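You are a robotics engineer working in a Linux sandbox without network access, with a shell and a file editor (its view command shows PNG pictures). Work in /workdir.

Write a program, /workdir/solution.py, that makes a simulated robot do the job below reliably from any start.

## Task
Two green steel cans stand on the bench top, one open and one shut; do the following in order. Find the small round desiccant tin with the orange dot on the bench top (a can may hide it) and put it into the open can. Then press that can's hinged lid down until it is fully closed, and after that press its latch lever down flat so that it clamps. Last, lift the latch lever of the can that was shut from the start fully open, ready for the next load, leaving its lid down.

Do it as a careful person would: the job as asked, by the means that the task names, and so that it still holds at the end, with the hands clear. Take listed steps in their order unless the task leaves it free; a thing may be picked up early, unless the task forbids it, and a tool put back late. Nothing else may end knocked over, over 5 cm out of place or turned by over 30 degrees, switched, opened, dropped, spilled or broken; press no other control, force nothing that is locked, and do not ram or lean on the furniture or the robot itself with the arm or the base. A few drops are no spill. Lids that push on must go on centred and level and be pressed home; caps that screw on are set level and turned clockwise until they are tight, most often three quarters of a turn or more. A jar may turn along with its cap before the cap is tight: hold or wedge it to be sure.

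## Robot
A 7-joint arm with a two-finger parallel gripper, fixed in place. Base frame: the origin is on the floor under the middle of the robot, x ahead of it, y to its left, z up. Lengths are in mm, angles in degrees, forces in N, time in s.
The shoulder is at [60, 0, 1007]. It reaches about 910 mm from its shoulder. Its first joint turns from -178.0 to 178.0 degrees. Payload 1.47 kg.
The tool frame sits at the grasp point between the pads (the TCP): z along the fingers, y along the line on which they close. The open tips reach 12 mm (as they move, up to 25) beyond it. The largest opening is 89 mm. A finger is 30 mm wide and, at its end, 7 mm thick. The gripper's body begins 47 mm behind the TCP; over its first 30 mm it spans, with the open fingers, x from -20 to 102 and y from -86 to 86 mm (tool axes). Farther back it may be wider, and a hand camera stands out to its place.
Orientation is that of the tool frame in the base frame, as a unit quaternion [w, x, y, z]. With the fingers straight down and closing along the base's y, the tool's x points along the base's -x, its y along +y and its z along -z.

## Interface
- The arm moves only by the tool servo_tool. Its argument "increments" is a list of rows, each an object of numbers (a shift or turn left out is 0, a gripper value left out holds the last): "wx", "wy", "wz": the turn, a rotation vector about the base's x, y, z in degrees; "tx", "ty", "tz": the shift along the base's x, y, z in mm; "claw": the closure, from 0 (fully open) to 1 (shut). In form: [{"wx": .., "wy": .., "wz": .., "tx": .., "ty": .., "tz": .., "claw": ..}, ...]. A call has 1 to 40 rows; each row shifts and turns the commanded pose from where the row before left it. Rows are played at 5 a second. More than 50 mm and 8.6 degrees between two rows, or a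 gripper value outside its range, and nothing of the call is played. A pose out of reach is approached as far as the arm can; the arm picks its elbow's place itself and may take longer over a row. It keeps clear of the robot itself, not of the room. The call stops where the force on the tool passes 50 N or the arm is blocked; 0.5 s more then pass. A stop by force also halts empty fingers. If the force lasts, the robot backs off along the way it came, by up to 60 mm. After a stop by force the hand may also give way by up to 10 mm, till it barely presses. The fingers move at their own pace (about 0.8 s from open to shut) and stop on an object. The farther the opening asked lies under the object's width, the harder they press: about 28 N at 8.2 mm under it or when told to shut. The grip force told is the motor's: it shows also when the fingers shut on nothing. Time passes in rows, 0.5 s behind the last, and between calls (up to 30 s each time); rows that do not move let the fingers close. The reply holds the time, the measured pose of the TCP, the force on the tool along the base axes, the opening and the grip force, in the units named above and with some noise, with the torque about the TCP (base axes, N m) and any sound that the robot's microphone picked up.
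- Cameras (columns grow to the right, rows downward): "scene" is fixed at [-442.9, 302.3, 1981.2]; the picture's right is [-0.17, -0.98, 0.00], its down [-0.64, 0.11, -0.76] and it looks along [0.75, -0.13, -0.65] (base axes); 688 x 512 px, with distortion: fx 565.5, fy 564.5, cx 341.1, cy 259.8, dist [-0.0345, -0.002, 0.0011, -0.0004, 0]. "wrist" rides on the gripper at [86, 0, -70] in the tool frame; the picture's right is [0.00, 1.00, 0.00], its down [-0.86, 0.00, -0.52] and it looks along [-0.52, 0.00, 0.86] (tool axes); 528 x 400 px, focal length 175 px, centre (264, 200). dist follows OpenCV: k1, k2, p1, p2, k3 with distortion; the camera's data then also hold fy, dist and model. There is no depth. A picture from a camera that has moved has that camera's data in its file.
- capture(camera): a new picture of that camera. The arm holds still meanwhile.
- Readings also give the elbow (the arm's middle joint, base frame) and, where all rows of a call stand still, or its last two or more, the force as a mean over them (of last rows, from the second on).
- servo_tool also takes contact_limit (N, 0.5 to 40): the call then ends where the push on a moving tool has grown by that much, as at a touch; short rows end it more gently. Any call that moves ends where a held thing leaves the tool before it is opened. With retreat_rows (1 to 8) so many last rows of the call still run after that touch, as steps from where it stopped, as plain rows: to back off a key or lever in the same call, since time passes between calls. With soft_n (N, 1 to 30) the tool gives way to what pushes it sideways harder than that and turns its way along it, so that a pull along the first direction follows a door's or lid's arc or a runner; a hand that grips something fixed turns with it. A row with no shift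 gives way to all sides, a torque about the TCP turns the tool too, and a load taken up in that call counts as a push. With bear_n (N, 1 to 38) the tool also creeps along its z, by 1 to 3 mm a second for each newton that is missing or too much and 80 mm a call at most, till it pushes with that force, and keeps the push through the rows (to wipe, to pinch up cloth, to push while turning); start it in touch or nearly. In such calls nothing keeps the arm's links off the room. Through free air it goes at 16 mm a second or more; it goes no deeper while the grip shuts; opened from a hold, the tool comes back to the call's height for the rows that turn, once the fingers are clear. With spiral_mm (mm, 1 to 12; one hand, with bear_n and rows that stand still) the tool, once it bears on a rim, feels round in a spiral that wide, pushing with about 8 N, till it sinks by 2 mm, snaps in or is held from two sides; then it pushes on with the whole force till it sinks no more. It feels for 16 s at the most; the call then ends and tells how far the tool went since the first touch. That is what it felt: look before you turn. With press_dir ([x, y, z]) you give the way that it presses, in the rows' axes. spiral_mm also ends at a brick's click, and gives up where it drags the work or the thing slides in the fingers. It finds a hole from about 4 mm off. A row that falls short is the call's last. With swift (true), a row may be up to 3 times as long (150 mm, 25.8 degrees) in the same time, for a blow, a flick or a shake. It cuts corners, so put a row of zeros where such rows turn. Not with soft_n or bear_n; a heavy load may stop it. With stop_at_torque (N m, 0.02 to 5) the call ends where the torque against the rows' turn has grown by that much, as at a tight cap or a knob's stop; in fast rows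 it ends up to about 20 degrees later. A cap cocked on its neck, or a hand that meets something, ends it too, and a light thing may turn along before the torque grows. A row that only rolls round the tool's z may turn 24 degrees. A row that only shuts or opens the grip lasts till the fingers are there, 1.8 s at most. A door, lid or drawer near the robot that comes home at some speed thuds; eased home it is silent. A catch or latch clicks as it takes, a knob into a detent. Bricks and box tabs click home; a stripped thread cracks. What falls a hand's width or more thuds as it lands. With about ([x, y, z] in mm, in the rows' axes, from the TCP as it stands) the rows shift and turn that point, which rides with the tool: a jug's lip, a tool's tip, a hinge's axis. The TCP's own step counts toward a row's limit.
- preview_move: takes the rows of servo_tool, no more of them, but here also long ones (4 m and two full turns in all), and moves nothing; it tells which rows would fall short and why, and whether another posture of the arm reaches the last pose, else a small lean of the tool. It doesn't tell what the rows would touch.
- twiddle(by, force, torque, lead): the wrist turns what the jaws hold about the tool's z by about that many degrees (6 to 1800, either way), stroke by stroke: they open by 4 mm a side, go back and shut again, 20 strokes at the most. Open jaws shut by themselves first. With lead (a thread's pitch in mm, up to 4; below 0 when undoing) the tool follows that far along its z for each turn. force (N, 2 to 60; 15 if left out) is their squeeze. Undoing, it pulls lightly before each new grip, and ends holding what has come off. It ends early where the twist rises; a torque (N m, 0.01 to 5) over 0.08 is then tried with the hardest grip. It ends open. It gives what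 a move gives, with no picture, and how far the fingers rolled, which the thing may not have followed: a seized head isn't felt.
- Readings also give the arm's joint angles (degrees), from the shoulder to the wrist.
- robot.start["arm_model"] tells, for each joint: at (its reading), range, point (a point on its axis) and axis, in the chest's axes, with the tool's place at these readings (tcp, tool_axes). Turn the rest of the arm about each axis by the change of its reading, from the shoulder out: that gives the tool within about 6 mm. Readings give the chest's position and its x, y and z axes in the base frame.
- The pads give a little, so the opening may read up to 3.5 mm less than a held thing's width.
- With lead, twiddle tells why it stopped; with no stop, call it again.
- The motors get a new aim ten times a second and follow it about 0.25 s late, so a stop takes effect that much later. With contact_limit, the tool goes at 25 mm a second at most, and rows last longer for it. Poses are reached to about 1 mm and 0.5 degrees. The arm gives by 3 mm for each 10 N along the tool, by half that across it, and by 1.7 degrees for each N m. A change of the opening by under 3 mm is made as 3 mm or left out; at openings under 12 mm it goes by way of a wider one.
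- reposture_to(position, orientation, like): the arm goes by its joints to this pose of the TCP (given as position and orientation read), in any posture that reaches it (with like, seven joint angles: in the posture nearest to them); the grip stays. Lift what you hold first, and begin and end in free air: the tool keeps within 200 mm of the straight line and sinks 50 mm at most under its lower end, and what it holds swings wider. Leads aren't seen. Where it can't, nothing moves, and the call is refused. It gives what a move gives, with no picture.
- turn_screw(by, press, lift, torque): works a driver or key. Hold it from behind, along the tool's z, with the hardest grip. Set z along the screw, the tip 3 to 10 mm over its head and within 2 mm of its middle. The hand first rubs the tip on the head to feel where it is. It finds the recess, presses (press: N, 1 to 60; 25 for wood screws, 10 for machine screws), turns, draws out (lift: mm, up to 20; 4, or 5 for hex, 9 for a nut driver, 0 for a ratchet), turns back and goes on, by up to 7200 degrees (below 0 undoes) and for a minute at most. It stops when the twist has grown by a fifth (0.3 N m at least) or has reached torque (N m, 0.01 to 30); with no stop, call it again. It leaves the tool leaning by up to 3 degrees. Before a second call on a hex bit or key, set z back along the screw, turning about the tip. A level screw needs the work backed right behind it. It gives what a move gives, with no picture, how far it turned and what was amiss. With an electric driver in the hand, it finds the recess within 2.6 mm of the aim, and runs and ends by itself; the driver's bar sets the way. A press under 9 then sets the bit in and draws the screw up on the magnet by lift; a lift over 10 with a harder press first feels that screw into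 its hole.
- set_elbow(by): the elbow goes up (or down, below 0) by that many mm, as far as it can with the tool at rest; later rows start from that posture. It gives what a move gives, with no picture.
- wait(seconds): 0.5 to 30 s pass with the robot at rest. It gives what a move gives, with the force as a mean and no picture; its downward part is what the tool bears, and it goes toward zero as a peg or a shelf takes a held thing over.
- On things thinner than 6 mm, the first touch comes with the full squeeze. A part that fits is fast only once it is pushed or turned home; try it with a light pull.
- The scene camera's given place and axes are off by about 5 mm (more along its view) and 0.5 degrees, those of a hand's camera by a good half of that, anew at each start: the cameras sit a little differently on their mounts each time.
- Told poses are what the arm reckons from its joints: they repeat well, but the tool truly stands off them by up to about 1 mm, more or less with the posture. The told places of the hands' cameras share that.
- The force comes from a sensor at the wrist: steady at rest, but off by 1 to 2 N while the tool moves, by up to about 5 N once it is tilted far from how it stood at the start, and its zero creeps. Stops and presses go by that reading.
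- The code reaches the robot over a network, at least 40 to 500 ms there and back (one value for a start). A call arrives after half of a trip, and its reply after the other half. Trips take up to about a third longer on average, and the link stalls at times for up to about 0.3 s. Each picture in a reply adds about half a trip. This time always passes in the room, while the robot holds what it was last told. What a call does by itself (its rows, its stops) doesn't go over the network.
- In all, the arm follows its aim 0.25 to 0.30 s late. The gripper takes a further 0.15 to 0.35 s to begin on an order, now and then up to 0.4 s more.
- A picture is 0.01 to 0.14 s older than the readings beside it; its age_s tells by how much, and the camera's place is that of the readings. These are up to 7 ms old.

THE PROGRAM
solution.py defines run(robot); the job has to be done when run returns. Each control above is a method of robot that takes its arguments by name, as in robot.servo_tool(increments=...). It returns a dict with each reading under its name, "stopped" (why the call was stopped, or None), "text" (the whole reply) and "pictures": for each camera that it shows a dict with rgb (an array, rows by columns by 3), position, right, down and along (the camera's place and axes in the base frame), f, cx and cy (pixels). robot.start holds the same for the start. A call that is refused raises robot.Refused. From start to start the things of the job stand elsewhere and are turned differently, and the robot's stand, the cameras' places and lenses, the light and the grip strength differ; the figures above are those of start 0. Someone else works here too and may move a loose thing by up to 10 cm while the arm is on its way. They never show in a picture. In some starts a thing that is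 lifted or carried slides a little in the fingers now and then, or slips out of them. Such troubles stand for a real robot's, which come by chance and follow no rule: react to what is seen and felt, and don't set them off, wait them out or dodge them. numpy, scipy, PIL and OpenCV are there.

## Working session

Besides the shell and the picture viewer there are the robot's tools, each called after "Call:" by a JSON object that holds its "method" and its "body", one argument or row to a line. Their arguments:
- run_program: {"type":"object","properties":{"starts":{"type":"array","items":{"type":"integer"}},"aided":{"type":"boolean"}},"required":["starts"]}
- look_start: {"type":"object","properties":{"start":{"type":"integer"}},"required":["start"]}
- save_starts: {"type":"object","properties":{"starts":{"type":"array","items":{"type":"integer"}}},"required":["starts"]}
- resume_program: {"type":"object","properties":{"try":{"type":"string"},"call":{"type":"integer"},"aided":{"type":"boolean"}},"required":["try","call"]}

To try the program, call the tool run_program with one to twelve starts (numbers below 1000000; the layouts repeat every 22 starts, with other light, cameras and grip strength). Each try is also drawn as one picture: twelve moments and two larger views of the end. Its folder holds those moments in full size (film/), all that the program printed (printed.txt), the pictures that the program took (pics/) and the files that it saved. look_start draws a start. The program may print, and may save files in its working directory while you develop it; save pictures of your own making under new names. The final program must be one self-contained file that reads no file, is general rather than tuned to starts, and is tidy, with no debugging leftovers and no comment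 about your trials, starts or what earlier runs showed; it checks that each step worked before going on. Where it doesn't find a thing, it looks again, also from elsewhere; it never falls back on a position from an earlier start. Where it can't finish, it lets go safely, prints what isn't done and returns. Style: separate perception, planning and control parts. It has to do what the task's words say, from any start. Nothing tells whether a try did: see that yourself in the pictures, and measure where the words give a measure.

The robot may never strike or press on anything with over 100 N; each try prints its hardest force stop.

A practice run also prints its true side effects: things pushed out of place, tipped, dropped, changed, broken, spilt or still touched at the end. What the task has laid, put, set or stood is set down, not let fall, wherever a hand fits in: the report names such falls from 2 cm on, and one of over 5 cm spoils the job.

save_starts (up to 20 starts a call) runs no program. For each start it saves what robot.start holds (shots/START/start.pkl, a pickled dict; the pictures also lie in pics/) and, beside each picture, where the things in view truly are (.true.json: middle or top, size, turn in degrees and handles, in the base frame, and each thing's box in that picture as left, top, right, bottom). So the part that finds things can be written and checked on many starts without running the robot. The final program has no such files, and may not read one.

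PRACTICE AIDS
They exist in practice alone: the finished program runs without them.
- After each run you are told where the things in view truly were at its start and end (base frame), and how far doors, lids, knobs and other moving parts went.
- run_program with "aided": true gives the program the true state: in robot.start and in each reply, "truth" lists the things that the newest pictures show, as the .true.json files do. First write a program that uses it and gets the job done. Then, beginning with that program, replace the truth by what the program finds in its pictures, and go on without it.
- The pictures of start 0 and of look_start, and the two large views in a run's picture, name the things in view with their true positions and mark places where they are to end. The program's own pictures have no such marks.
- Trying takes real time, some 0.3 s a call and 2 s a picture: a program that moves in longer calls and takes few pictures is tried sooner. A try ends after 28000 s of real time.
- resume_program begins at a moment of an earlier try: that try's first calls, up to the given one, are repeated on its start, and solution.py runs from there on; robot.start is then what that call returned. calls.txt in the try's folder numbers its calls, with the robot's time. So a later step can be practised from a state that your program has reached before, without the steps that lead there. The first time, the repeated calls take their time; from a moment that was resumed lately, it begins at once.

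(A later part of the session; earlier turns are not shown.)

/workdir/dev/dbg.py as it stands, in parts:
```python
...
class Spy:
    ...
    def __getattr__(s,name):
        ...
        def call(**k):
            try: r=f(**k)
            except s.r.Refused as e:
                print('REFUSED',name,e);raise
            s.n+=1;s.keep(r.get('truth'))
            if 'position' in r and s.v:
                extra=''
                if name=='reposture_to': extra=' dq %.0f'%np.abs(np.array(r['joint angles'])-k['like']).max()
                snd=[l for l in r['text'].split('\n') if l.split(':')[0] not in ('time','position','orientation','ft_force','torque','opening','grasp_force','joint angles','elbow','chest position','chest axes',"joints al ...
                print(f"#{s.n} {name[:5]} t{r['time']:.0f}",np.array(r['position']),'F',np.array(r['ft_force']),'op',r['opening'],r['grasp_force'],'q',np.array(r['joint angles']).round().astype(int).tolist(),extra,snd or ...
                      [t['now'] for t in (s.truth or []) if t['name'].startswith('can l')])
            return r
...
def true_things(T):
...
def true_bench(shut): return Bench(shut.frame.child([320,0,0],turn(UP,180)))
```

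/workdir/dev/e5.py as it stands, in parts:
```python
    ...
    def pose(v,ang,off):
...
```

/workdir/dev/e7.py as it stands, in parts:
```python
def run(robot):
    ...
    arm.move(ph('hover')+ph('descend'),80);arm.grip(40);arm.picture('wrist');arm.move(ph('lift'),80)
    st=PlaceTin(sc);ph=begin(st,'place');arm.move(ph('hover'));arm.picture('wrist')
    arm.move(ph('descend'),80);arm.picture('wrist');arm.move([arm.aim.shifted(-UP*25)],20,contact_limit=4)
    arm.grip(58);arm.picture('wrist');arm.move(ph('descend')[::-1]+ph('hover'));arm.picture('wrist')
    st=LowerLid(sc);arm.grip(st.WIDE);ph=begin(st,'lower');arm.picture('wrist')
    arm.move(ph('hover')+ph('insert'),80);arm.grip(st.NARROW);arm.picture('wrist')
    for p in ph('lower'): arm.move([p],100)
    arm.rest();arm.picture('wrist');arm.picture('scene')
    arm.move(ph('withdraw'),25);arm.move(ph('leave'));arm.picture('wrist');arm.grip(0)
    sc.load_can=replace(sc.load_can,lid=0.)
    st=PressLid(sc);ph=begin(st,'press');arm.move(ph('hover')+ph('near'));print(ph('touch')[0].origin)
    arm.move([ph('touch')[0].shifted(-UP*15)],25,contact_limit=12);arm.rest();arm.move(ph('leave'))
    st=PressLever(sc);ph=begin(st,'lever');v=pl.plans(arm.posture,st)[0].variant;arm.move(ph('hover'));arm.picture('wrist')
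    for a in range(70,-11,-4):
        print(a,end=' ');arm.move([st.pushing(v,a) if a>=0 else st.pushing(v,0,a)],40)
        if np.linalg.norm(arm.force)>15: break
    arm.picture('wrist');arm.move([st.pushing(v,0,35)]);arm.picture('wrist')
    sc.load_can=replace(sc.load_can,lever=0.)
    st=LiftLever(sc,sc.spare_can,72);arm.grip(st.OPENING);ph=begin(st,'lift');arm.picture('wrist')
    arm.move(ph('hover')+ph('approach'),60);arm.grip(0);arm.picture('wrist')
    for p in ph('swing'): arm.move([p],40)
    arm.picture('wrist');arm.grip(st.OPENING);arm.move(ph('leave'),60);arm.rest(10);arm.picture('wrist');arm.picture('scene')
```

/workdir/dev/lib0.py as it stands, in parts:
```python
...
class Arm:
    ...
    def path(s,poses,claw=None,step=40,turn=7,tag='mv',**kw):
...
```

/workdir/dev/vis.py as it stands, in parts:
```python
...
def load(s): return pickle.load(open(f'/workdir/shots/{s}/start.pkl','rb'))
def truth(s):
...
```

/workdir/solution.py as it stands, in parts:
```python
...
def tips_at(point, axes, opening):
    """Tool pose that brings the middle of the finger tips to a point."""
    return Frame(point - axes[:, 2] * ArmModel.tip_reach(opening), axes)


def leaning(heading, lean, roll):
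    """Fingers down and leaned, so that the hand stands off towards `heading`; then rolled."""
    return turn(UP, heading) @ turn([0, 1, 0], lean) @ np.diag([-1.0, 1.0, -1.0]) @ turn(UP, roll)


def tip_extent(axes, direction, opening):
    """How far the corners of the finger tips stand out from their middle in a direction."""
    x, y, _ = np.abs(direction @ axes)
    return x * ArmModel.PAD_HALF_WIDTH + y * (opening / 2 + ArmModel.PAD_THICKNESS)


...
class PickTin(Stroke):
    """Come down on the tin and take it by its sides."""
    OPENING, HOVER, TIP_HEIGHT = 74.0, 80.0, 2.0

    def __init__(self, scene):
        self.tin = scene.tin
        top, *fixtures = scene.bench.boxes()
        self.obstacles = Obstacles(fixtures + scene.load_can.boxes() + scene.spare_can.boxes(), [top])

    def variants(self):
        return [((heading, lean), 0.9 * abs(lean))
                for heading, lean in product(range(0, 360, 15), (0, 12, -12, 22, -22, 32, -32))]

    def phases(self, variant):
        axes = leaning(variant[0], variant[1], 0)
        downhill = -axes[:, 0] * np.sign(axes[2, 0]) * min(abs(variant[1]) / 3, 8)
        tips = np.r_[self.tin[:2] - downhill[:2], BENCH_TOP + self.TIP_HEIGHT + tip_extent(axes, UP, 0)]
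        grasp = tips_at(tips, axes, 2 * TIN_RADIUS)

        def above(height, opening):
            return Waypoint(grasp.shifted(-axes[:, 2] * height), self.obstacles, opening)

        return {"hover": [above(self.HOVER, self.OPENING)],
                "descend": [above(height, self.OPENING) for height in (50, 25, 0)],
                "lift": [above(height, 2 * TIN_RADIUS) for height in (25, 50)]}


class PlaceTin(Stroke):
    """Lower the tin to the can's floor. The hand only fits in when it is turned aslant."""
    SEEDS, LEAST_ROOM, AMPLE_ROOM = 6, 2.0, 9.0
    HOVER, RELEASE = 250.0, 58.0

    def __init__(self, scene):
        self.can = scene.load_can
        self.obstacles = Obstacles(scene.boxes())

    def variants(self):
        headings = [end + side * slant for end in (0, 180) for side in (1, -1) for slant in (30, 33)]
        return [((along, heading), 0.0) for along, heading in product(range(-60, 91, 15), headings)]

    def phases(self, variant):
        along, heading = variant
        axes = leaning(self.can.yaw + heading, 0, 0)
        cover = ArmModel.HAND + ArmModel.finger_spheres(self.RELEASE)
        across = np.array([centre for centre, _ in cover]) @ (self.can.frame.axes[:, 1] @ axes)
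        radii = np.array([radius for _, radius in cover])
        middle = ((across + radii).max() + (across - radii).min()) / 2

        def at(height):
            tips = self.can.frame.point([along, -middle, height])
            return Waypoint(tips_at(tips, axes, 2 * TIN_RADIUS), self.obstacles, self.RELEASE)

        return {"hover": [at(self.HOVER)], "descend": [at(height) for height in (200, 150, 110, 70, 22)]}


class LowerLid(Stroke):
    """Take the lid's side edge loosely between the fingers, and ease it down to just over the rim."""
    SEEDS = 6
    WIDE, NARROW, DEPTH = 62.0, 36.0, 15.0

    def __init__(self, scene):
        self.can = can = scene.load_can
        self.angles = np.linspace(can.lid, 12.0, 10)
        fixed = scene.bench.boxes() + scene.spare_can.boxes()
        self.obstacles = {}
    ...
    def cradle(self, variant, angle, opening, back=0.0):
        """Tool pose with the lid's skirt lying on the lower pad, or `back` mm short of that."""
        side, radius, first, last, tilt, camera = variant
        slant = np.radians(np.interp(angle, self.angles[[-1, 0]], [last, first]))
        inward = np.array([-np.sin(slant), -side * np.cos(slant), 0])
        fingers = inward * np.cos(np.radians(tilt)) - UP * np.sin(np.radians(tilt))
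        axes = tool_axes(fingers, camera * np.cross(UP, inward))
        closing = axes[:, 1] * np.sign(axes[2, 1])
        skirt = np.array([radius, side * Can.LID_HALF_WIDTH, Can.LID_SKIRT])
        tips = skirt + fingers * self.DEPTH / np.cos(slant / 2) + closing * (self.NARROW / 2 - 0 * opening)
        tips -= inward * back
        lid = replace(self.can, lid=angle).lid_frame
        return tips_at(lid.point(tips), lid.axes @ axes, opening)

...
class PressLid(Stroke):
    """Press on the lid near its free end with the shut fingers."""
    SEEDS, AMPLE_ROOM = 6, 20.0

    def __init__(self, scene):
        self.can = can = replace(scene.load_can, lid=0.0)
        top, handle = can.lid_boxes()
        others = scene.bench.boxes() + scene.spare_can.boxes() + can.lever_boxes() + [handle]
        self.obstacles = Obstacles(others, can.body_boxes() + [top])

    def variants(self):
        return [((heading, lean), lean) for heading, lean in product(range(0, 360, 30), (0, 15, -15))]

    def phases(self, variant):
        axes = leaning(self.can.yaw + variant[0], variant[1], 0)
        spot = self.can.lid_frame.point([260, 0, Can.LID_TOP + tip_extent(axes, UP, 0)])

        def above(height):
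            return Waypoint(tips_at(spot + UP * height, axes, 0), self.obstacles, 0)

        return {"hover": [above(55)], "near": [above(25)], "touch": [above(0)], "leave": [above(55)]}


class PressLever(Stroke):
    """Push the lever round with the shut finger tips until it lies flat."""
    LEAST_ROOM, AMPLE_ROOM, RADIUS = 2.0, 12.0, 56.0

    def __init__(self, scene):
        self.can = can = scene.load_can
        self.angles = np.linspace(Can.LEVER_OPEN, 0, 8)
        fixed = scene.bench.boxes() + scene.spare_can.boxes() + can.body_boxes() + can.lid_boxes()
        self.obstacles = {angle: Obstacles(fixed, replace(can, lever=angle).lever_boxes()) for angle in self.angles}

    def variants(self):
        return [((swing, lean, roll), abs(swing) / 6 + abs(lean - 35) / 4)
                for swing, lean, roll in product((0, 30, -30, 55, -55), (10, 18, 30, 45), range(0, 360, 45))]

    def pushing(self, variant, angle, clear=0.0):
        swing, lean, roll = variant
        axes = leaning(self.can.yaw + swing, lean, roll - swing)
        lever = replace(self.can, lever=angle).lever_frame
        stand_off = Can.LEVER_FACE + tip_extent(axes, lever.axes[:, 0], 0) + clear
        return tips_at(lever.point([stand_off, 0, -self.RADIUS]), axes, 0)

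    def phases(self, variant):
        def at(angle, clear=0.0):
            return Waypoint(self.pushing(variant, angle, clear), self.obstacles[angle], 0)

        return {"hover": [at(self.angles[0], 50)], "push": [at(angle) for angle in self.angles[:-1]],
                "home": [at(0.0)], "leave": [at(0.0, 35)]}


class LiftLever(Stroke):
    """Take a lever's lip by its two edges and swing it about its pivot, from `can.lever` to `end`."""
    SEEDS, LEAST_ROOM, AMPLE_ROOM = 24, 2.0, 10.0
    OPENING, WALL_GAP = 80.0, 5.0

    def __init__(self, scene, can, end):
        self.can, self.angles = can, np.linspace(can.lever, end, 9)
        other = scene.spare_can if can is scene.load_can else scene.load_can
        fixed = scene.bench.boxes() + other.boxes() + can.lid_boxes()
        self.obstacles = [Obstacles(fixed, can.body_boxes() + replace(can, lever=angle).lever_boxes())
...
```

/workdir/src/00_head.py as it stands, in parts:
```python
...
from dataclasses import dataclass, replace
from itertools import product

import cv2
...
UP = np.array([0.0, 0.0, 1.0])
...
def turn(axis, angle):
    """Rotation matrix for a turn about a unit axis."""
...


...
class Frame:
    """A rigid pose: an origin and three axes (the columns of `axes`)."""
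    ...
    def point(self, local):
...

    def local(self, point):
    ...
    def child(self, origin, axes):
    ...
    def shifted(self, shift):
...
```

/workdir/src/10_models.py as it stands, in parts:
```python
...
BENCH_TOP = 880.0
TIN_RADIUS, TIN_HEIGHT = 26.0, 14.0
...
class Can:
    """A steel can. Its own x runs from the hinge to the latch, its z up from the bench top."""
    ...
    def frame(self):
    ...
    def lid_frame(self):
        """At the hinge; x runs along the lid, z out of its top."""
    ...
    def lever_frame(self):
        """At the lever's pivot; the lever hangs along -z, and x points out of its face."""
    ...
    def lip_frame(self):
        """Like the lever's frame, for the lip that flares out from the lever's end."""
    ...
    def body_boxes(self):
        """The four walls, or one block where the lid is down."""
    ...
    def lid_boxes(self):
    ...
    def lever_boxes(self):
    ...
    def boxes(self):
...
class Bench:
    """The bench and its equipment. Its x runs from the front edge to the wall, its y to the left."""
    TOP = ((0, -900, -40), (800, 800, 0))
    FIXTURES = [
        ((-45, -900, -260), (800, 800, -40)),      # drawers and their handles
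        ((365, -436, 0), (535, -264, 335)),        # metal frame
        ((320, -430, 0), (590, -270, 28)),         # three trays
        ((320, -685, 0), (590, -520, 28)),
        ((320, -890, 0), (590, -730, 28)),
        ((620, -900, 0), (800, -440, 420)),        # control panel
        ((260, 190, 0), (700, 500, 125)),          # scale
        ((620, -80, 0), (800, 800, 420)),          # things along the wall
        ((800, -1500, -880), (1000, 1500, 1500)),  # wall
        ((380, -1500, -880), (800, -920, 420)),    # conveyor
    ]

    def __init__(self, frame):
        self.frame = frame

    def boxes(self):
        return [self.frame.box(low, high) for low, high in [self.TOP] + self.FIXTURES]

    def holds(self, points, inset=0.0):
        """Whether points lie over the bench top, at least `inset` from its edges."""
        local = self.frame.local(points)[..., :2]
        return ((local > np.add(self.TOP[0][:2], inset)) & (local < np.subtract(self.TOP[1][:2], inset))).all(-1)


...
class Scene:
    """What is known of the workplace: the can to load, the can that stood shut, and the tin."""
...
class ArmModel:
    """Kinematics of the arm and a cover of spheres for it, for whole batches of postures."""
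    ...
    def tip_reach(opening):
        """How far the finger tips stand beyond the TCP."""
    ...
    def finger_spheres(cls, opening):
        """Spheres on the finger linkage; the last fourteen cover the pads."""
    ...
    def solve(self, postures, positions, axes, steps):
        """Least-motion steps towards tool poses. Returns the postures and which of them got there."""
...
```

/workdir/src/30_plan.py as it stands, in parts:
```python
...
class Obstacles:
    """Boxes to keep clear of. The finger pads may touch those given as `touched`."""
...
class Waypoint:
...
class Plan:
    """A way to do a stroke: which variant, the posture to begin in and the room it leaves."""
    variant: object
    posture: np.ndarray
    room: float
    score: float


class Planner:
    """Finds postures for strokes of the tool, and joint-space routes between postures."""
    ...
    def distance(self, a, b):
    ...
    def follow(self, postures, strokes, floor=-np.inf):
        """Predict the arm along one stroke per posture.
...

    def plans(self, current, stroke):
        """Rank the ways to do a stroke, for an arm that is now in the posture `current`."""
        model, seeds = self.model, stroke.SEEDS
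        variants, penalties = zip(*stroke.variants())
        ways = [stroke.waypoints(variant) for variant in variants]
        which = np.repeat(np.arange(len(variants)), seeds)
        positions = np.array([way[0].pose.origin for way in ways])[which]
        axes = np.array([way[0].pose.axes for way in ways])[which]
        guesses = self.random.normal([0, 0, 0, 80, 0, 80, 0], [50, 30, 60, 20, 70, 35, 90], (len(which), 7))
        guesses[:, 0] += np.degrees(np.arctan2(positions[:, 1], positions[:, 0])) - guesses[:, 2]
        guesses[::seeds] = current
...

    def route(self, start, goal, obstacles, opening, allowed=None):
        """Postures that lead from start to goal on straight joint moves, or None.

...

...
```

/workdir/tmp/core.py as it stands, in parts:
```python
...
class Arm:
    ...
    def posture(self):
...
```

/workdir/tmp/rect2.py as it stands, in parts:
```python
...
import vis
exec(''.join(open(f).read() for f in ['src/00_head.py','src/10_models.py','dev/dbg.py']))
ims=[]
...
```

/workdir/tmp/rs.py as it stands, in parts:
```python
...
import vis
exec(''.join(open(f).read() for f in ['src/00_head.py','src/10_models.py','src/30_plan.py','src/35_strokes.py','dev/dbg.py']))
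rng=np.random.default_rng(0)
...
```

View /workdir/tmp/a.png

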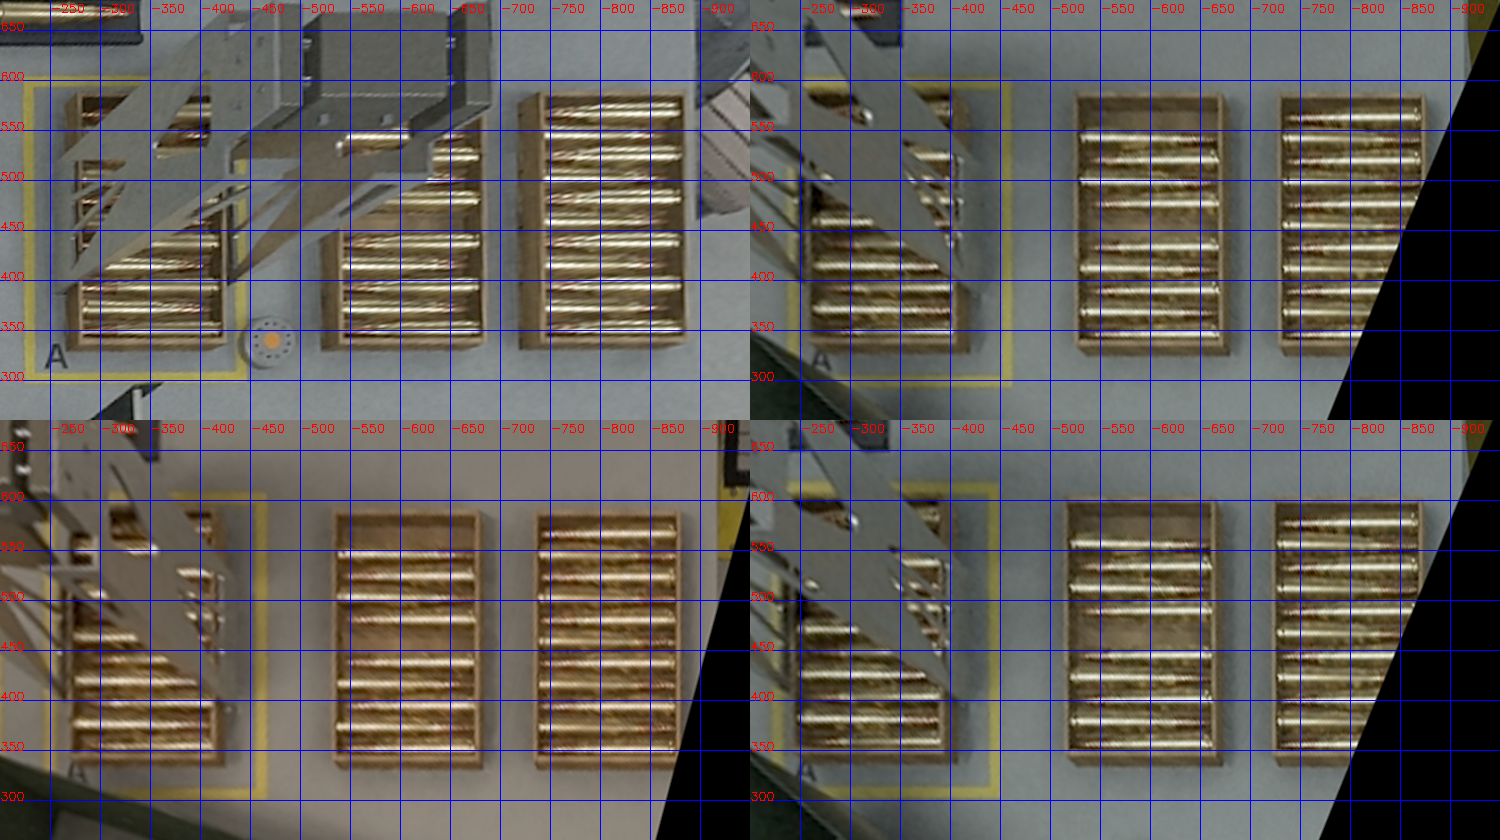

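```bash
cd /workdir && python3 - <<'E'
p='src/10_models.py';s=open(p).read()
s=s.replace("((365, -436, 0), (535, -264, 335)),","((380, -435, 0), (528, -257, 335)),")
s=s.replace("((320, -430, 0), (590, -270, 28)),","((332, -423, 0), (588, -267, 28)),")
s=s.replace("((320, -685, 0), (590, -520, 28)),","((332, -683, 0), (588, -527, 28)),")
s=s.replace("((320, -890, 0), (590, -730, 28)),","((332, -883, 0), (588, -727, 28)),")
open(p,'w').write(s)
p='src/00_head.py';s=open(p).read()
s=s.replace("from itertools import product\n","from types import SimpleNamespace\n")
open(p,'w').write(s)
p='src/30_plan.py';s=open(p).read()
s=s.replace('''    """A way to do a stroke: which variant, the posture to begin in and the room it leaves."""
    variant: object
''','''    """A way to do a stroke: which variant, the posture to begin in and the room it leaves."""
    stroke: object
    variant: SimpleNamespace
''')
a=s.index("    def plans(self");b=s.index("    def route(self")
s=s[:a]+'''    def plans(self, current, *strokes, rounds=6):
        """Rank ways to do one of the strokes, for an arm that is now in the posture `current`.

        Each round draws variants at random and then varies the best ones found so far.
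        """
        found = [[] for _ in strokes]
        for _ in range(rounds):
            for stroke, best in zip(strokes, found):
                variants = [stroke.draw(self.random) for _ in range(stroke.DRAWS)]
                best += self._assess(current, stroke, variants)
                for spread in (0.08, 0.04, 0.02):
                    best.sort(key=lambda plan: -plan.score)
                    parents = [plan for plan in best[:10] for _ in range(8)]
                    variants = [stroke.vary(plan.variant, spread, self.random) for plan in parents]
                    best += self._assess(current, stroke, variants, [plan.posture for plan in parents])
                if any(plan.room > 0.75 * stroke.AMPLE_ROOM for plan in best):
                    break
            else:
                continue
            break
        fit = [plan for best in found for plan in best if plan.room > plan.stroke.LEAST_ROOM]
        return sorted(fit, key=lambda plan: -plan.score)

    def _assess(self, current, stroke, variants, guesses=None):
        """Plans for the variants that the arm can follow, even where they leave too little room."""
        model, seeds = self.model, 3 if guesses is None else 1
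        if not variants:
            return []
        which = np.repeat(np.arange(len(variants)), seeds)
        first = [stroke.first_pose(variant) for variant in variants]
        positions, axes = np.array([f.origin for f in first])[which], np.array([f.axes for f in first])[which]
        if guesses is None:
            guesses = self.random.normal([0, 0, 0, 80, 0, 80, 0], [50, 30, 60, 20, 70, 35, 90], (len(which), 7))
            guesses[:, 0] += np.degrees(np.arctan2(positions[:, 1], positions[:, 0])) - guesses[:, 2]
            guesses[::seeds] = current
        else:
            guesses = self.random.normal(guesses, 4)
        postures, reached = model.solve(np.clip(guesses, model.low, model.high), positions, axes, 8 * seeds)
        keep = np.flatnonzero(reached & (self.slack(postures) > self.JOINT_RESERVE))
        if not len(keep):
            return []
        ways = {i: stroke.waypoints(variants[i]) for i in set(which[keep])}
        room, slack, _ = self.follow(postures[keep], [ways[i] for i in which[keep]], -25)
        found = []
        for i, free, spare in zip(keep, room, slack):
            if free > -25 and spare > self.JOINT_RESERVE:
                variant = variants[which[i]]
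                score = (60 * min(free / stroke.AMPLE_ROOM, 1) + min(spare, 20) - stroke.penalty(variant)
                         - 0.08 * self.distance(postures[i], current))
                found.append(Plan(stroke, variant, postures[i], float(free), float(score)))
        return found

'''+s[b:]
open(p,'w').write(s)
E
cat > src/35_strokes.py <<'E'
def tips_at(point, axes, opening):
    """Tool pose that brings the middle of the finger tips to a point."""
    return Frame(point - axes[:, 2] * ArmModel.tip_reach(opening), axes)


def leaning(heading, lean, roll=0.0):
    """Fingers down and leaned, so that the hand stands off towards `heading`; then rolled."""
    return turn(UP, heading) @ turn([0, 1, 0], lean) @ np.diag([-1.0, 1.0, -1.0]) @ turn(UP, roll)


def tip_extent(axes, direction, half_span=ArmModel.PAD_THICKNESS):
    """How far the corners of the finger tips stand out from their middle in a direction."""
    x, y, _ = np.abs(direction @ axes)
    return x * ArmModel.PAD_HALF_WIDTH + y * half_span


class Stroke:
    """A move of the tool, in named phases, that can be made in many variants.

    RANGES gives each parameter of a variant either as a (low, high) span or as a list of choices.
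    """
    RANGES = {}
    DRAWS, LEAST_ROOM, AMPLE_ROOM = 200, 3.0, 15.0

    def draw(self, random):
        return SimpleNamespace(**{name: random.uniform(*span) if isinstance(span, tuple) else random.choice(span)
                                  for name, span in self.RANGES.items()})

    def vary(self, variant, spread, random):
        values = dict(vars(variant))
        for name, span in self.RANGES.items():
            if isinstance(span, tuple):
                values[name] = float(np.clip(random.normal(values[name], spread * np.ptp(span)), *span))
        return SimpleNamespace(**values)

    def penalty(self, variant):
        return 0.0

    def phases(self, variant):
        """Yield the name and the waypoints of each phase, in order."""
        raise NotImplementedError

    def first_pose(self, variant):
        return next(self.phases(variant))[1][0].pose

    def waypoints(self, variant):
        return [waypoint for _, phase in self.phases(variant) for waypoint in phase]

    def poses(self, variant):
        return {name: [waypoint.pose for waypoint in phase] for name, phase in self.phases(variant)}


class PickTin(Stroke):
    """Come down on the tin and take it by its sides."""
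    RANGES = dict(heading=(-180, 180), lean=(-38, 38))
    AMPLE_ROOM, OPENING, HOVER, TIP_HEIGHT = 18.0, 72.0, 70.0, 2.0

    def __init__(self, scene):
        self.tin = scene.tin
        top, *fixtures = scene.bench.boxes()
        self.obstacles = Obstacles(fixtures + scene.load_can.boxes() + scene.spare_can.boxes(), [top])

    def penalty(self, variant):
        return 0.7 * abs(variant.lean)

    def phases(self, variant):
        axes = leaning(variant.heading, variant.lean)
        downhill = -axes[:, 0] * np.sign(axes[2, 0]) * min(abs(variant.lean) / 3, 8)
        tips = np.r_[self.tin[:2] - downhill[:2], BENCH_TOP + self.TIP_HEIGHT + tip_extent(axes, UP)]
        grasp = tips_at(tips, axes, 2 * TIN_RADIUS)

        def above(height, opening):
            return Waypoint(grasp.shifted(-axes[:, 2] * height), self.obstacles, opening)

        yield "hover", [above(self.HOVER, self.OPENING)]
        yield "descend", [above(height, self.OPENING) for height in (45, 20, 0)]
        yield "lift", [above(height, 2 * TIN_RADIUS) for height in (25, 50)]


class PlaceTin(Stroke):
    """Lower the tin to the can's floor. The hand only fits in when it is turned aslant."""
    RANGES = dict(along=(-80, 100), end=[0, 180], side=[1, -1], slant=(27, 34), pitch=(-25, 25))
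    LEAST_ROOM, AMPLE_ROOM, HOVER, RELEASE = 2.0, 9.5, 235.0, 58.0

    def __init__(self, scene, tin_axis):
        """`tin_axis` is the held tin's axis in the tool frame."""
        self.can, self.tin_axis = scene.load_can, tin_axis
        self.obstacles = Obstacles(scene.boxes())
        cover = ArmModel.HAND + ArmModel.finger_spheres(self.RELEASE)
        self.centres, self.radii = np.array([centre for centre, _ in cover]), np.array([r for _, r in cover])

    def axes(self, variant):
        heading = self.can.yaw + variant.end + variant.side * variant.slant
        return turn(self.can.frame.axes[:, 1], variant.pitch) @ leaning(heading, 0)

    def penalty(self, variant):
        tilt = np.degrees(np.arccos(min(abs(self.axes(variant)[2] @ self.tin_axis), 1)))
        return 0.5 * tilt + 0.1 * abs(variant.pitch)

    def phases(self, variant):
        axes = self.axes(variant)
        across = self.centres @ (self.can.frame.axes[:, 1] @ axes)
        middle = ((across + self.radii).max() + (across - self.radii).min()) / 2
        floor = self.can.frame.point([variant.along, -middle, 0])

        def at(height):
            tips = floor + axes[:, 2] * height / axes[2, 2]
            return Waypoint(tips_at(tips, axes, 2 * TIN_RADIUS), self.obstacles, self.RELEASE)

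        yield "hover", [at(self.HOVER)]
        yield "descend", [at(height) for height in (195, 160, 125, 90, 60, 35)]
        yield "seat", [at(0)]


class LowerLid(Stroke):
    """Take the lid's side edge loosely between the fingers, and ease it down to just over the rim."""
    RANGES = dict(side=[1, -1], camera=[1, -1], radius=(200, 276), first=(-35, 50), last=(-35, 50), tilt=(3, 30))
    DRAWS, AMPLE_ROOM = 300, 13.0
    WIDE, NARROW, DEPTH = 62.0, 36.0, 15.0

    def __init__(self, scene):
        self.can = can = scene.load_can
        self.angles = list(np.linspace(can.lid, 12.0, 10))
        fixed = scene.bench.boxes() + scene.spare_can.boxes()
        moved = [replace(can, lid=angle) for angle in self.angles + [5.0]]
        self.obstacles = [Obstacles(fixed + c.lever_boxes(), c.lid_boxes() + c.body_boxes()) for c in moved]

    def penalty(self, variant):
        return (276 - variant.radius) / 6 + (abs(variant.first) + abs(variant.last) + variant.tilt) / 20

    def cradle(self, variant, angle, opening, back=0.0):
        """Tool pose with the lid's skirt lying on the lower pad, or `back` mm short of that."""
        slant = np.radians(np.interp(angle, [self.angles[-1], self.angles[0]], [variant.last, variant.first]))
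        tilt = np.radians(variant.tilt)
        inward = np.array([-np.sin(slant), -variant.side * np.cos(slant), 0])
        fingers = inward * np.cos(tilt) - UP * np.sin(tilt)
        closing = inward * np.sin(tilt) + UP * np.cos(tilt)
        axes = np.column_stack([variant.camera * np.cross(closing, fingers), variant.camera * closing, fingers])
        skirt = np.array([variant.radius, variant.side * Can.LID_HALF_WIDTH, Can.LID_SKIRT])
        tips = skirt + fingers * self.DEPTH / np.cos(tilt) + closing * self.NARROW / 2 - inward * back
        lid = replace(self.can, lid=angle).lid_frame
        return tips_at(lid.point(tips), lid.axes @ axes, opening)

    def phases(self, variant):
        start = self.angles[0] - np.degrees(5.0 / variant.radius)
        yield "hover", [Waypoint(self.cradle(variant, start, self.WIDE, 60), self.obstacles[0], self.WIDE)]
        yield "insert", [Waypoint(self.cradle(variant, start, self.WIDE, back), self.obstacles[0], self.WIDE)
                         for back in (30, 0)]
        arc = [self.cradle(variant, angle, self.NARROW) for angle in self.angles[1:]]
        tips = arc[-1].point([0, 0, ArmModel.tip_reach(self.NARROW)])
        lowest = tips[2] - tip_extent(arc[-1].axes, UP, self.NARROW / 2 + ArmModel.PAD_THICKNESS)
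        spare = lowest - (BENCH_TOP + Can.HEIGHT + 1.5)
        arc.append(self.cradle(variant, self.angles[-1] - np.degrees(spare / variant.radius), self.NARROW))
        yield "lower", [Waypoint(pose, near, self.NARROW) for pose, near in zip(arc, self.obstacles[1:])]
        outward = self.can.frame.axes[:, 1] * variant.side
        yield "withdraw", [Waypoint(arc[-1].shifted(outward * 34), self.obstacles[-1], self.NARROW)]
        yield "leave", [Waypoint(arc[-1].shifted(outward * 55 + UP * 15), self.obstacles[-1], self.NARROW)]


class PressLid(Stroke):
    """Press on the lid near its free end with the shut fingers."""
    RANGES = dict(heading=(-180, 180), lean=(-35, 35))
    DRAWS, AMPLE_ROOM = 80, 20.0

    def __init__(self, scene):
        self.can = can = scene.load_can
        top, handle = can.lid_boxes()
        others = scene.bench.boxes() + scene.spare_can.boxes() + can.lever_boxes() + [handle]
        self.obstacles = Obstacles(others, can.body_boxes() + [top])

    def penalty(self, variant):
        return 0.5 * abs(variant.lean)

    def phases(self, variant):
        axes = leaning(variant.heading, variant.lean)
        spot = self.can.lid_frame.point([258, 0, Can.LID_TOP + tip_extent(axes, UP)])
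        for name, height in (("hover", 55), ("near", 30), ("touch", 0)):
            yield name, [Waypoint(tips_at(spot + UP * height, axes, 0), self.obstacles, 0)]


class PressLever(Stroke):
    """Push the lever round with the shut finger tips until it lies flat."""
    RANGES = dict(swing=(-100, 100), lean=(5, 70), roll=(-180, 180), rock=(0, 40), radius=(36, 54), across=(0, 0))
    DRAWS, LEAST_ROOM, AMPLE_ROOM, OPENING = 300, 2.0, 12.0, 0.0

    def __init__(self, scene):
        self.can = can = scene.load_can
        self.angles = np.linspace(Can.LEVER_OPEN, 0, 8)
        fixed = scene.bench.boxes() + scene.spare_can.boxes() + can.body_boxes() + can.lid_boxes()
        self.obstacles = {angle: Obstacles(fixed, replace(can, lever=angle).lever_boxes()) for angle in self.angles}

    def penalty(self, variant):
        return abs(variant.swing) / 8 + abs(variant.lean - 30) / 5 + variant.rock / 5 + (54 - variant.radius) / 3

    def finger(self, axes):
        """The middle of what pushes, from the middle of the tips, and half its span along the tool's y."""
        return np.zeros(3), ArmModel.PAD_THICKNESS

    def pushing(self, variant, angle, clear=0.0):
        """Tool pose that holds the lever at an angle, or stands `clear` mm off its face."""
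        upright = leaning(self.can.yaw + variant.swing, variant.lean, variant.roll)
        axes = turn(self.can.frame.axes[:, 1], -variant.rock * angle / Can.LEVER_OPEN) @ upright
        offset, half_span = self.finger(upright)
        lever = replace(self.can, lever=angle).lever_frame
        stand_off = Can.LEVER_FACE + tip_extent(axes, lever.axes[:, 0], half_span) + clear
        spot = lever.point([stand_off, variant.across * np.sign(variant.swing), -variant.radius])
        return tips_at(spot - axes @ offset, axes, self.OPENING)

    def phases(self, variant):
        def at(angle, clear=0.0):
            return Waypoint(self.pushing(variant, angle, clear), self.obstacles[angle], self.OPENING)

        yield "hover", [at(self.angles[0], 35)]
        yield "push", [at(angle) for angle in self.angles[:-1]]
        yield "home", [at(0.0)]
        off = at(0.0, 5)
        yield "leave", [off, replace(off, pose=off.pose.shifted(UP * 15 - off.pose.axes[:, 2] * 25))]


class PressLeverFromSide(PressLever):
    """For a lever that faces away: reach round the can's corner with one finger of the open hand."""
    RANGES = dict(swing=(75, 108), lean=(25, 60), roll=(55, 125), rock=(0, 40), radius=(32, 50), across=(0, 16),
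                  side=[1, -1], flip=[0, 180])
    OPENING = ArmModel.OPEN

    def penalty(self, variant):
        return 25 + variant.rock / 5 + (50 - variant.radius) / 3

    def finger(self, axes):
        lower = -np.sign(axes[2, 1])
        return np.array([0, lower * (self.OPENING + ArmModel.PAD_THICKNESS) / 2, 0]), ArmModel.PAD_THICKNESS / 2

    def pushing(self, variant, angle, clear=0.0):
        turned = dict(vars(variant), swing=variant.side * variant.swing, roll=variant.roll + variant.flip)
        return super().pushing(SimpleNamespace(**turned), angle, clear)


class LiftLever(Stroke):
    """Take a lever's lip by its two edges and swing it about its pivot, from `can.lever` to `end`."""
    RANGES = dict(lean=(36, 90), roll=[0, 180])
    DRAWS, LEAST_ROOM, AMPLE_ROOM = 120, 2.0, 15.0
    OPENING, WALL_GAP = 80.0, 5.0

    def __init__(self, scene, can, end):
        self.can, self.angles = can, np.linspace(can.lever, end, 9)
        other = scene.spare_can if can is scene.load_can else scene.load_can
        fixed = scene.bench.boxes() + other.boxes() + can.lid_boxes()
        self.obstacles = [Obstacles(fixed, can.body_boxes() + replace(can, lever=angle).lever_boxes())
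                          for angle in self.angles]

    def penalty(self, variant):
        return abs(variant.lean - 60) / 3

    def phases(self, variant):
        can, width = self.can, 2 * Can.LEVER_HALF_WIDTH
        axes = leaning(can.yaw, variant.lean - can.lever, variant.roll)
        outward = can.frame.axes[:, 0]
        tips = can.lip_frame.point([0, 0, -Can.LIP_LENGTH / 2]) + axes[:, 2] * 12
        room = can.frame.local(tips)[0] - tip_extent(axes, outward) - Can.HALF_LENGTH
        grasp = tips_at(tips + outward * max(self.WALL_GAP - room, 0), axes, width)

        def back(pose, distance, obstacles):
            return Waypoint(pose.shifted(-pose.axes[:, 2] * distance), obstacles, self.OPENING)

        yield "hover", [back(grasp, 50, self.obstacles[0])]
        yield "approach", [back(grasp, distance, self.obstacles[0]) for distance in (25, 0)]
        held = Frame(can.lever_frame.local(grasp.origin), can.lever_frame.axes.T @ axes)
        swung = [replace(can, lever=angle).lever_frame.child(held.origin, held.axes) for angle in self.angles[1:]]
        yield "swing", [Waypoint(pose, near, width) for pose, near in zip(swung, self.obstacles[1:])]
        yield "leave", [back(swung[-1], distance, self.obstacles[-1]) for distance in (0, 35)]


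E
cat > tmp/feas.py <<'E'
import sys,time;sys.path.insert(0,'dev')
import vis
exec(''.join(open(f).read() for f in ['src/00_head.py','src/10_models.py','src/30_plan.py','src/35_strokes.py','dev/dbg.py']))
which=sys.argv[1].split(',')
for s in (map(int,sys.argv[2:]) if sys.argv[2:] else range(22)):
    st=vis.load(s);T=true_things(vis.truth(s))
    sc=Scene(true_bench(T['shut']),T['open'],T['shut'],T['tin']);pl=Planner(ArmModel(st));q=np.array(st['joint angles']);pl.random=np.random.default_rng()
    c1=replace(sc,load_can=replace(sc.load_can,lid=0.));c2=replace(sc,load_can=replace(sc.load_can,lid=0.,lever=0.))
    S=dict(pick=lambda:[PickTin(sc)],place=lambda:[PlaceTin(sc,UP)],lower=lambda:[LowerLid(sc)],press=lambda:[PressLid(c1)],lever=lambda:[PressLever(c1),PressLeverFromSide(c1)],lift=lambda:[LiftLever(c2,c2.spare_can,72)])
    for k in which:
        t=time.time();P=pl.plans(q,*S[k]());print(s,k,len(P),'%.1fs'%(time.time()-t),*[(type(p.stroke).__name__[-4:],' '.join('%s=%.0f'%(a[:4],b) for a,b in vars(p.variant).items()),round(p.room,1),round(p.score)) for p in P[:1]],P[0].posture.round() if P else '')
E
sed -i 's/yield "seat", \[at(0)\]/yield "seat", [at(14)]/' src/35_strokes.py
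python3 tmp/feas.py lever & python3 tmp/feas.py pick,place | sort -k2,2 -s > tmp/o2; wait; cat tmp/o2
```

```text
0 lever 226 1.5s ('Side', 'swin=87 lean=52 roll=113 rock=15 radi=38 acro=10 side=1 flip=180', 11.0, 36) [ 87.  44. -54.  58. -16.  76.  29.]
1 lever 489 1.1s ('ever', 'swin=-0 lean=27 roll=-25 rock=1 radi=47 acro=0', 15.0, 74) [  54.  -25.  -57.  108.    5.   89. -120.]
2 lever 397 1.1s ('ever', 'swin=1 lean=36 roll=133 rock=3 radi=54 acro=0', 15.2, 75) [  57.  -14.   13.  111.  -26.   98. -109.]
3 lever 365 1.4s ('Side', 'swin=84 lean=48 roll=89 rock=15 radi=50 acro=11 side=-1 flip=0', 13.2, 46) [ 94. -61. -92.  51. -27.  77.  15.]
4 lever 391 1.0s ('ever', 'swin=-8 lean=30 roll=-35 rock=9 radi=54 acro=0', 16.2, 70) [ 126.  -41. -104.   64.  -19.  109. -146.]
5 lever 169 0.7s ('ever', 'swin=-66 lean=42 roll=112 rock=40 radi=54 acro=0', 12.0, 55) [ 63.  29. -77.  88.  70.  82. -38.]
6 lever 452 1.2s ('ever', 'swin=-15 lean=29 roll=154 rock=1 radi=50 acro=0', 15.7, 74) [107. -25. -35. 114. -35. 107. -75.]
7 lever 282 0.8s ('ever', 'swin=-31 lean=34 roll=108 rock=19 radi=51 acro=0', 13.7, 61) [-18.  28.  12.  58.  14.  93.  -8.]
8 lever 183 0.7s ('ever', 'swin=-64 lean=41 roll=120 rock=10 radi=45 acro=0', 11.9, 54) [-16.  39. -29.  50.  55.  94.  18.]
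9 lever 473 1.1s ('ever', 'swin=-5 lean=27 roll=4 rock=15 radi=53 acro=0', 15.7, 71) [  42.    5.  -56.   90.   15.   93. -117.]
10 lever 497 1.1s ('ever', 'swin=-1 lean=29 roll=-37 rock=8 radi=51 acro=0', 13.8, 74) [  62.  -58.  -65.   95.  -34.  104. -111.]
11 lever 201 0.9s ('ever', 'swin=5 lean=18 roll=2 rock=17 radi=43 acro=0', 13.0, 62) [ 75.  23. -24.  63.   8.  94. 128.]
12 lever 459 1.2s ('ever', 'swin=-2 lean=30 roll=171 rock=5 radi=51 acro=0', 15.6, 74) [ 88. -18. -11. 113. -27.  94. -77.]
13 lever 379 0.9s ('ever', 'swin=-36 lean=31 roll=-46 rock=6 radi=52 acro=0', 15.4, 68) [  25.   16.  -44.   81.   38.   88. -148.]
14 lever 447 1.1s ('ever', 'swin=19 lean=30 roll=6 rock=2 radi=49 acro=0', 15.9, 71) [ 27. -54. -29. 134.   5.  92. -74.]
15 lever 384 1.1s ('ever', 'swin=0 lean=29 roll=-170 rock=14 radi=53 acro=0', 15.8, 73) [ 75. -20.   5. 114. -13.  90. -63.]
16 lever 322 0.8s ('ever', 'swin=28 lean=29 roll=-160 rock=14 radi=54 acro=0', 15.7, 67) [ 80.  32. -61.  68.  13.  86. -77.]
17 lever 493 1.1s ('ever', 'swin=-5 lean=31 roll=-43 rock=0 radi=54 acro=0', 15.0, 76) [  52.  -17.  -62.  105.   16.   87. -143.]
18 lever 387 2.8s ('Side', 'swin=99 lean=45 roll=111 rock=39 radi=34 acro=16 side=1 flip=180', 11.4, 24) [ 36.  18.  22.  89. -72.  65.  71.]
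19 lever 210 0.8s ('ever', 'swin=35 lean=30 roll=-120 rock=7 radi=51 acro=0', 14.2, 65) [ 84.  41. -57.  53.  10.  94. -36.]
20 lever 264 0.9s ('ever', 'swin=-57 lean=32 roll=-60 rock=3 radi=44 acro=0', 12.5, 61) [ 141.  -46. -113.   54.  -12.   92. -137.]
21 lever 414 1.1s ('ever', 'swin=-2 lean=30 roll=171 rock=9 radi=49 acro=0', 15.6, 72) [ 88. -12. -13. 107. -22.  93. -76.]
0 pick 207 0.3s ('kTin', 'head=-163 lean=12', 18.9, 61) [ -2.  52.  38.  48. -31.  75.   8.]
1 pick 262 0.2s ('kTin', 'head=-173 lean=11', 27.0, 63) [ 13.  49. -30.  50.  26.  74. -17.]
2 pick 183 0.2s ('kTin', 'head=-105 lean=21', 24.0, 57) [122. -85. -68.  82. -72.  98. -45.]
3 pick 178 0.2s ('kTin', 'head=156 lean=27', 21.1, 46) [-63.  47.  13.  57.   6.  54. -35.]
4 pick 328 0.3s ('kTin', 'head=162 lean=8', 35.2, 64) [ -5.  48. -28.  51.  22.  77.  -8.]
5 pick 435 0.3s ('kTin', 'head=-5 lean=-0', 33.4, 75) [ 111.  -43.  -95.   97.  -44.   81. -152.]
6 pick 307 0.3s ('kTin', 'head=-71 lean=0', 22.4, 71) [  40.   43.  -45.   65.   29.   83. -109.]
7 pick 466 1.3s ('kTin', 'head=10 lean=-15', 9.0, 27) [ -15.   60.   68.   55.  -60.   78. -155.]
8 pick 441 0.3s ('kTin', 'head=-42 lean=-0', 33.4, 73) [ 106.  -65.  -87.   75.  -66.   99. -134.]
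9 pick 226 0.2s ('kTin', 'head=177 lean=24', 32.8, 54) [  8.  48. -29.  59.  29.  55. -17.]
10 pick 380 0.3s ('kTin', 'head=-52 lean=-2', 34.0, 72) [ 105.  -68.  -92.   48.  -73.  101. -153.]
11 pick 426 0.3s ('kTin', 'head=-36 lean=-0', 33.4, 73) [ 129.  -48. -112.   72.  -44.   86. -134.]
12 pick 182 0.2s ('kTin', 'head=-162 lean=25', 30.6, 54) [ 145.  -62. -107.   63.  -60.   64.    6.]
13 pick 393 0.3s ('kTin', 'head=-54 lean=-0', 33.2, 72) [  15.   48.  -34.   51.   25.   86. -137.]
14 pick 532 0.4s ('kTin', 'head=-55 lean=0', 33.4, 74) [  32.   27.  -49.   89.   21.   73. -146.]
15 pick 250 0.2s ('kTin', 'head=-15 lean=-14', 35.9, 61) [ 154.  -58. -121.   48.  -54.   79. -150.]
16 pick 180 0.2s ('kTin', 'head=-108 lean=27', 17.9, 56) [ 122.  -54. -111.   72.  -23.   75.  -72.]
17 pick 397 0.3s ('kTin', 'head=-46 lean=-0', 33.4, 73) [  28.   38.  -28.   67.   17.   79. -132.]
18 pick 289 0.2s ('kTin', 'head=-178 lean=7', 35.0, 67) [  8.  48. -21.  49.  17.  78. -10.]
19 pick 227 0.2s ('kTin', 'head=-14 lean=-22', 36.0, 59) [ 141.  -66. -102.   55.  -74.   75. -151.]
20 pick 445 0.3s ('kTin', 'head=-67 lean=-0', 33.4, 73) [ 135.  -68.  -89.   55.  -73.  104. -100.]
21 pick 384 0.3s ('kTin', 'head=-87 lean=3', 19.9, 73) [115. -70. -75.  97. -65. 100. -56.]
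0 place 137 0.6s ('eTin', 'alon=62 end=0 side=1 slan=33 pitc=0', 7.6, 59) [ 85.  46. -92.  60.  51. 112. 110.]
1 place 407 0.5s ('eTin', 'alon=-10 end=0 side=1 slan=29 pitc=-0', 9.0, 74) [ 44.  -8. -12.  98.  -2.  90. -93.]
2 place 394 0.5s ('eTin', 'alon=-41 end=180 side=1 slan=29 pitc=0', 9.0, 74) [  60.  -16.  -40.  101.  -10.   91. -140.]
3 place 0 0.9s 
4 place 387 0.5s ('eTin', 'alon=40 end=0 side=1 slan=29 pitc=-0', 9.0, 74) [  63.  -19.  -38.  103.  -12.   92. -136.]
5 place 248 0.4s ('eTin', 'alon=-24 end=0 side=1 slan=30 pitc=0', 8.6, 70) [ 117.  -41.  -56.  101.  -34.  103. -153.]
6 place 408 0.5s ('eTin', 'alon=-2 end=180 side=1 slan=29 pitc=-0', 9.0, 75) [ 101.  -41.  -60.   98.  -35.  103. -126.]
7 place 349 0.4s ('eTin', 'alon=-29 end=0 side=1 slan=29 pitc=-0', 9.0, 73) [  69.   -7.  -45.   94.   -5.   91. -142.]
8 place 294 0.4s ('eTin', 'alon=-5 end=0 side=-1 slan=29 pitc=-0', 9.0, 71) [  16.   10.  -21.   78.    3.   93. -103.]
9 place 379 0.5s ('eTin', 'alon=10 end=0 side=1 slan=29 pitc=0', 9.0, 74) [  55.  -11.  -28.  100.   -5.   91. -114.]
10 place 416 0.5s ('eTin', 'alon=60 end=0 side=1 slan=29 pitc=-0', 9.0, 74) [ 67. -35. -57. 101. -29.  99. -90.]
11 place 289 0.5s ('eTin', 'alon=7 end=180 side=1 slan=29 pitc=-0', 9.0, 73) [ 70.  -4. -29.  93.  -2.  91. -91.]
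12 place 390 0.5s ('eTin', 'alon=27 end=180 side=1 slan=29 pitc=0', 9.0, 73) [ 100.  -23.  -55.  100.  -19.   94. -131.]
13 place 433 0.5s ('eTin', 'alon=-4 end=0 side=1 slan=29 pitc=-0', 9.0, 73) [  54.    9.  -33.   79.    5.   93. -125.]
14 place 337 0.4s ('eTin', 'alon=10 end=0 side=1 slan=29 pitc=0', 9.0, 74) [ 47. -18.  -9. 107.  -3.  91. -61.]
15 place 427 0.5s ('eTin', 'alon=1 end=180 side=1 slan=29 pitc=-0', 9.0, 74) [  85.  -19.  -39.  103.  -12.   92. -135.]
16 place 337 0.4s ('eTin', 'alon=33 end=180 side=1 slan=29 pitc=-0', 8.9, 71) [ 150.  -27. -113.   69.  -25.   99.  -94.]
17 place 427 0.5s ('eTin', 'alon=19 end=0 side=1 slan=29 pitc=0', 9.0, 74) [ 47.  -5. -21.  94.  -1.  90. -97.]
18 place 135 0.3s ('eTin', 'alon=44 end=0 side=-1 slan=32 pitc=-8', 8.0, 50) [ -12.   72.  132.   86.  -78.  125. -107.]
19 place 347 0.4s ('eTin', 'alon=-40 end=180 side=1 slan=29 pitc=0', 9.0, 71) [  68.   17.  -59.   76.   14.   95. -119.]
20 place 362 0.4s ('eTin', 'alon=20 end=0 side=-1 slan=29 pitc=-0', 9.0, 72) [  75.    5.  -58.   85.    4.   91. -101.]
21 place 382 0.5s ('eTin', 'alon=21 end=180 side=1 slan=29 pitc=0', 8.9, 73) [ 105.  -20.  -59.   98.  -17.   93. -127.]
```

```bash
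cd /workdir && python3 - <<'E'
import sys;sys.path.insert(0,'dev')
import vis,cv2,numpy as np
ims=[]
for s in [1,5,8,11,14,16,18,20,22,24,30,69]:
    st=vis.load(s);a=st['pictures']['scene']['rgb'];b=st['pictures']['wrist']['rgb']
    a=cv2.resize(a,(344,256),interpolation=cv2.INTER_AREA);b=cv2.resize(b,(338,256),interpolation=cv2.INTER_AREA)
    im=np.hstack([a,b])[:,:,::-1].copy();cv2.putText(im,str(s),(5,20),0,.7,(0,0,255),2);ims.append(im)
cv2.imwrite('tmp/a.png',np.vstack([np.hstack(ims[i:i+2]) for i in range(0,12,2)]))
print({k:v for k,v in st['pictures']['scene'].items() if k!='rgb'});print({k:v for k,v in st['pictures']['wrist'].items() if k!='rgb'})
E
```

```text
{'position': array([ 401.9, -996.2, 2022.8]), 'right': array([0.9989, 0.0464, 0.    ]), 'down': array([ 0.0334, -0.7176, -0.6957]), 'along': array([-0.0323,  0.6949, -0.7183]), 'f': 381.3, 'cx': 341.1, 'cy': 259.8, 'fy': 380.6, 'dist': array([-0.0345, -0.002 ,  0.0011, -0.0004,  0.    ]), 'model': 'radial', 'age_s': 0.091}
{'position': array([ 239.7,  -21.6, 1299.8]), 'right': array([1.2e-03, 1.0e+00, 1.0e-04]), 'down': array([ 0.8565, -0.001 ,  0.5162]), 'along': array([ 5.162e-01, -4.000e-04, -8.565e-01]), 'f': 175.2, 'cx': 264.0, 'cy': 200.0, 'age_s': 0.041}
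```

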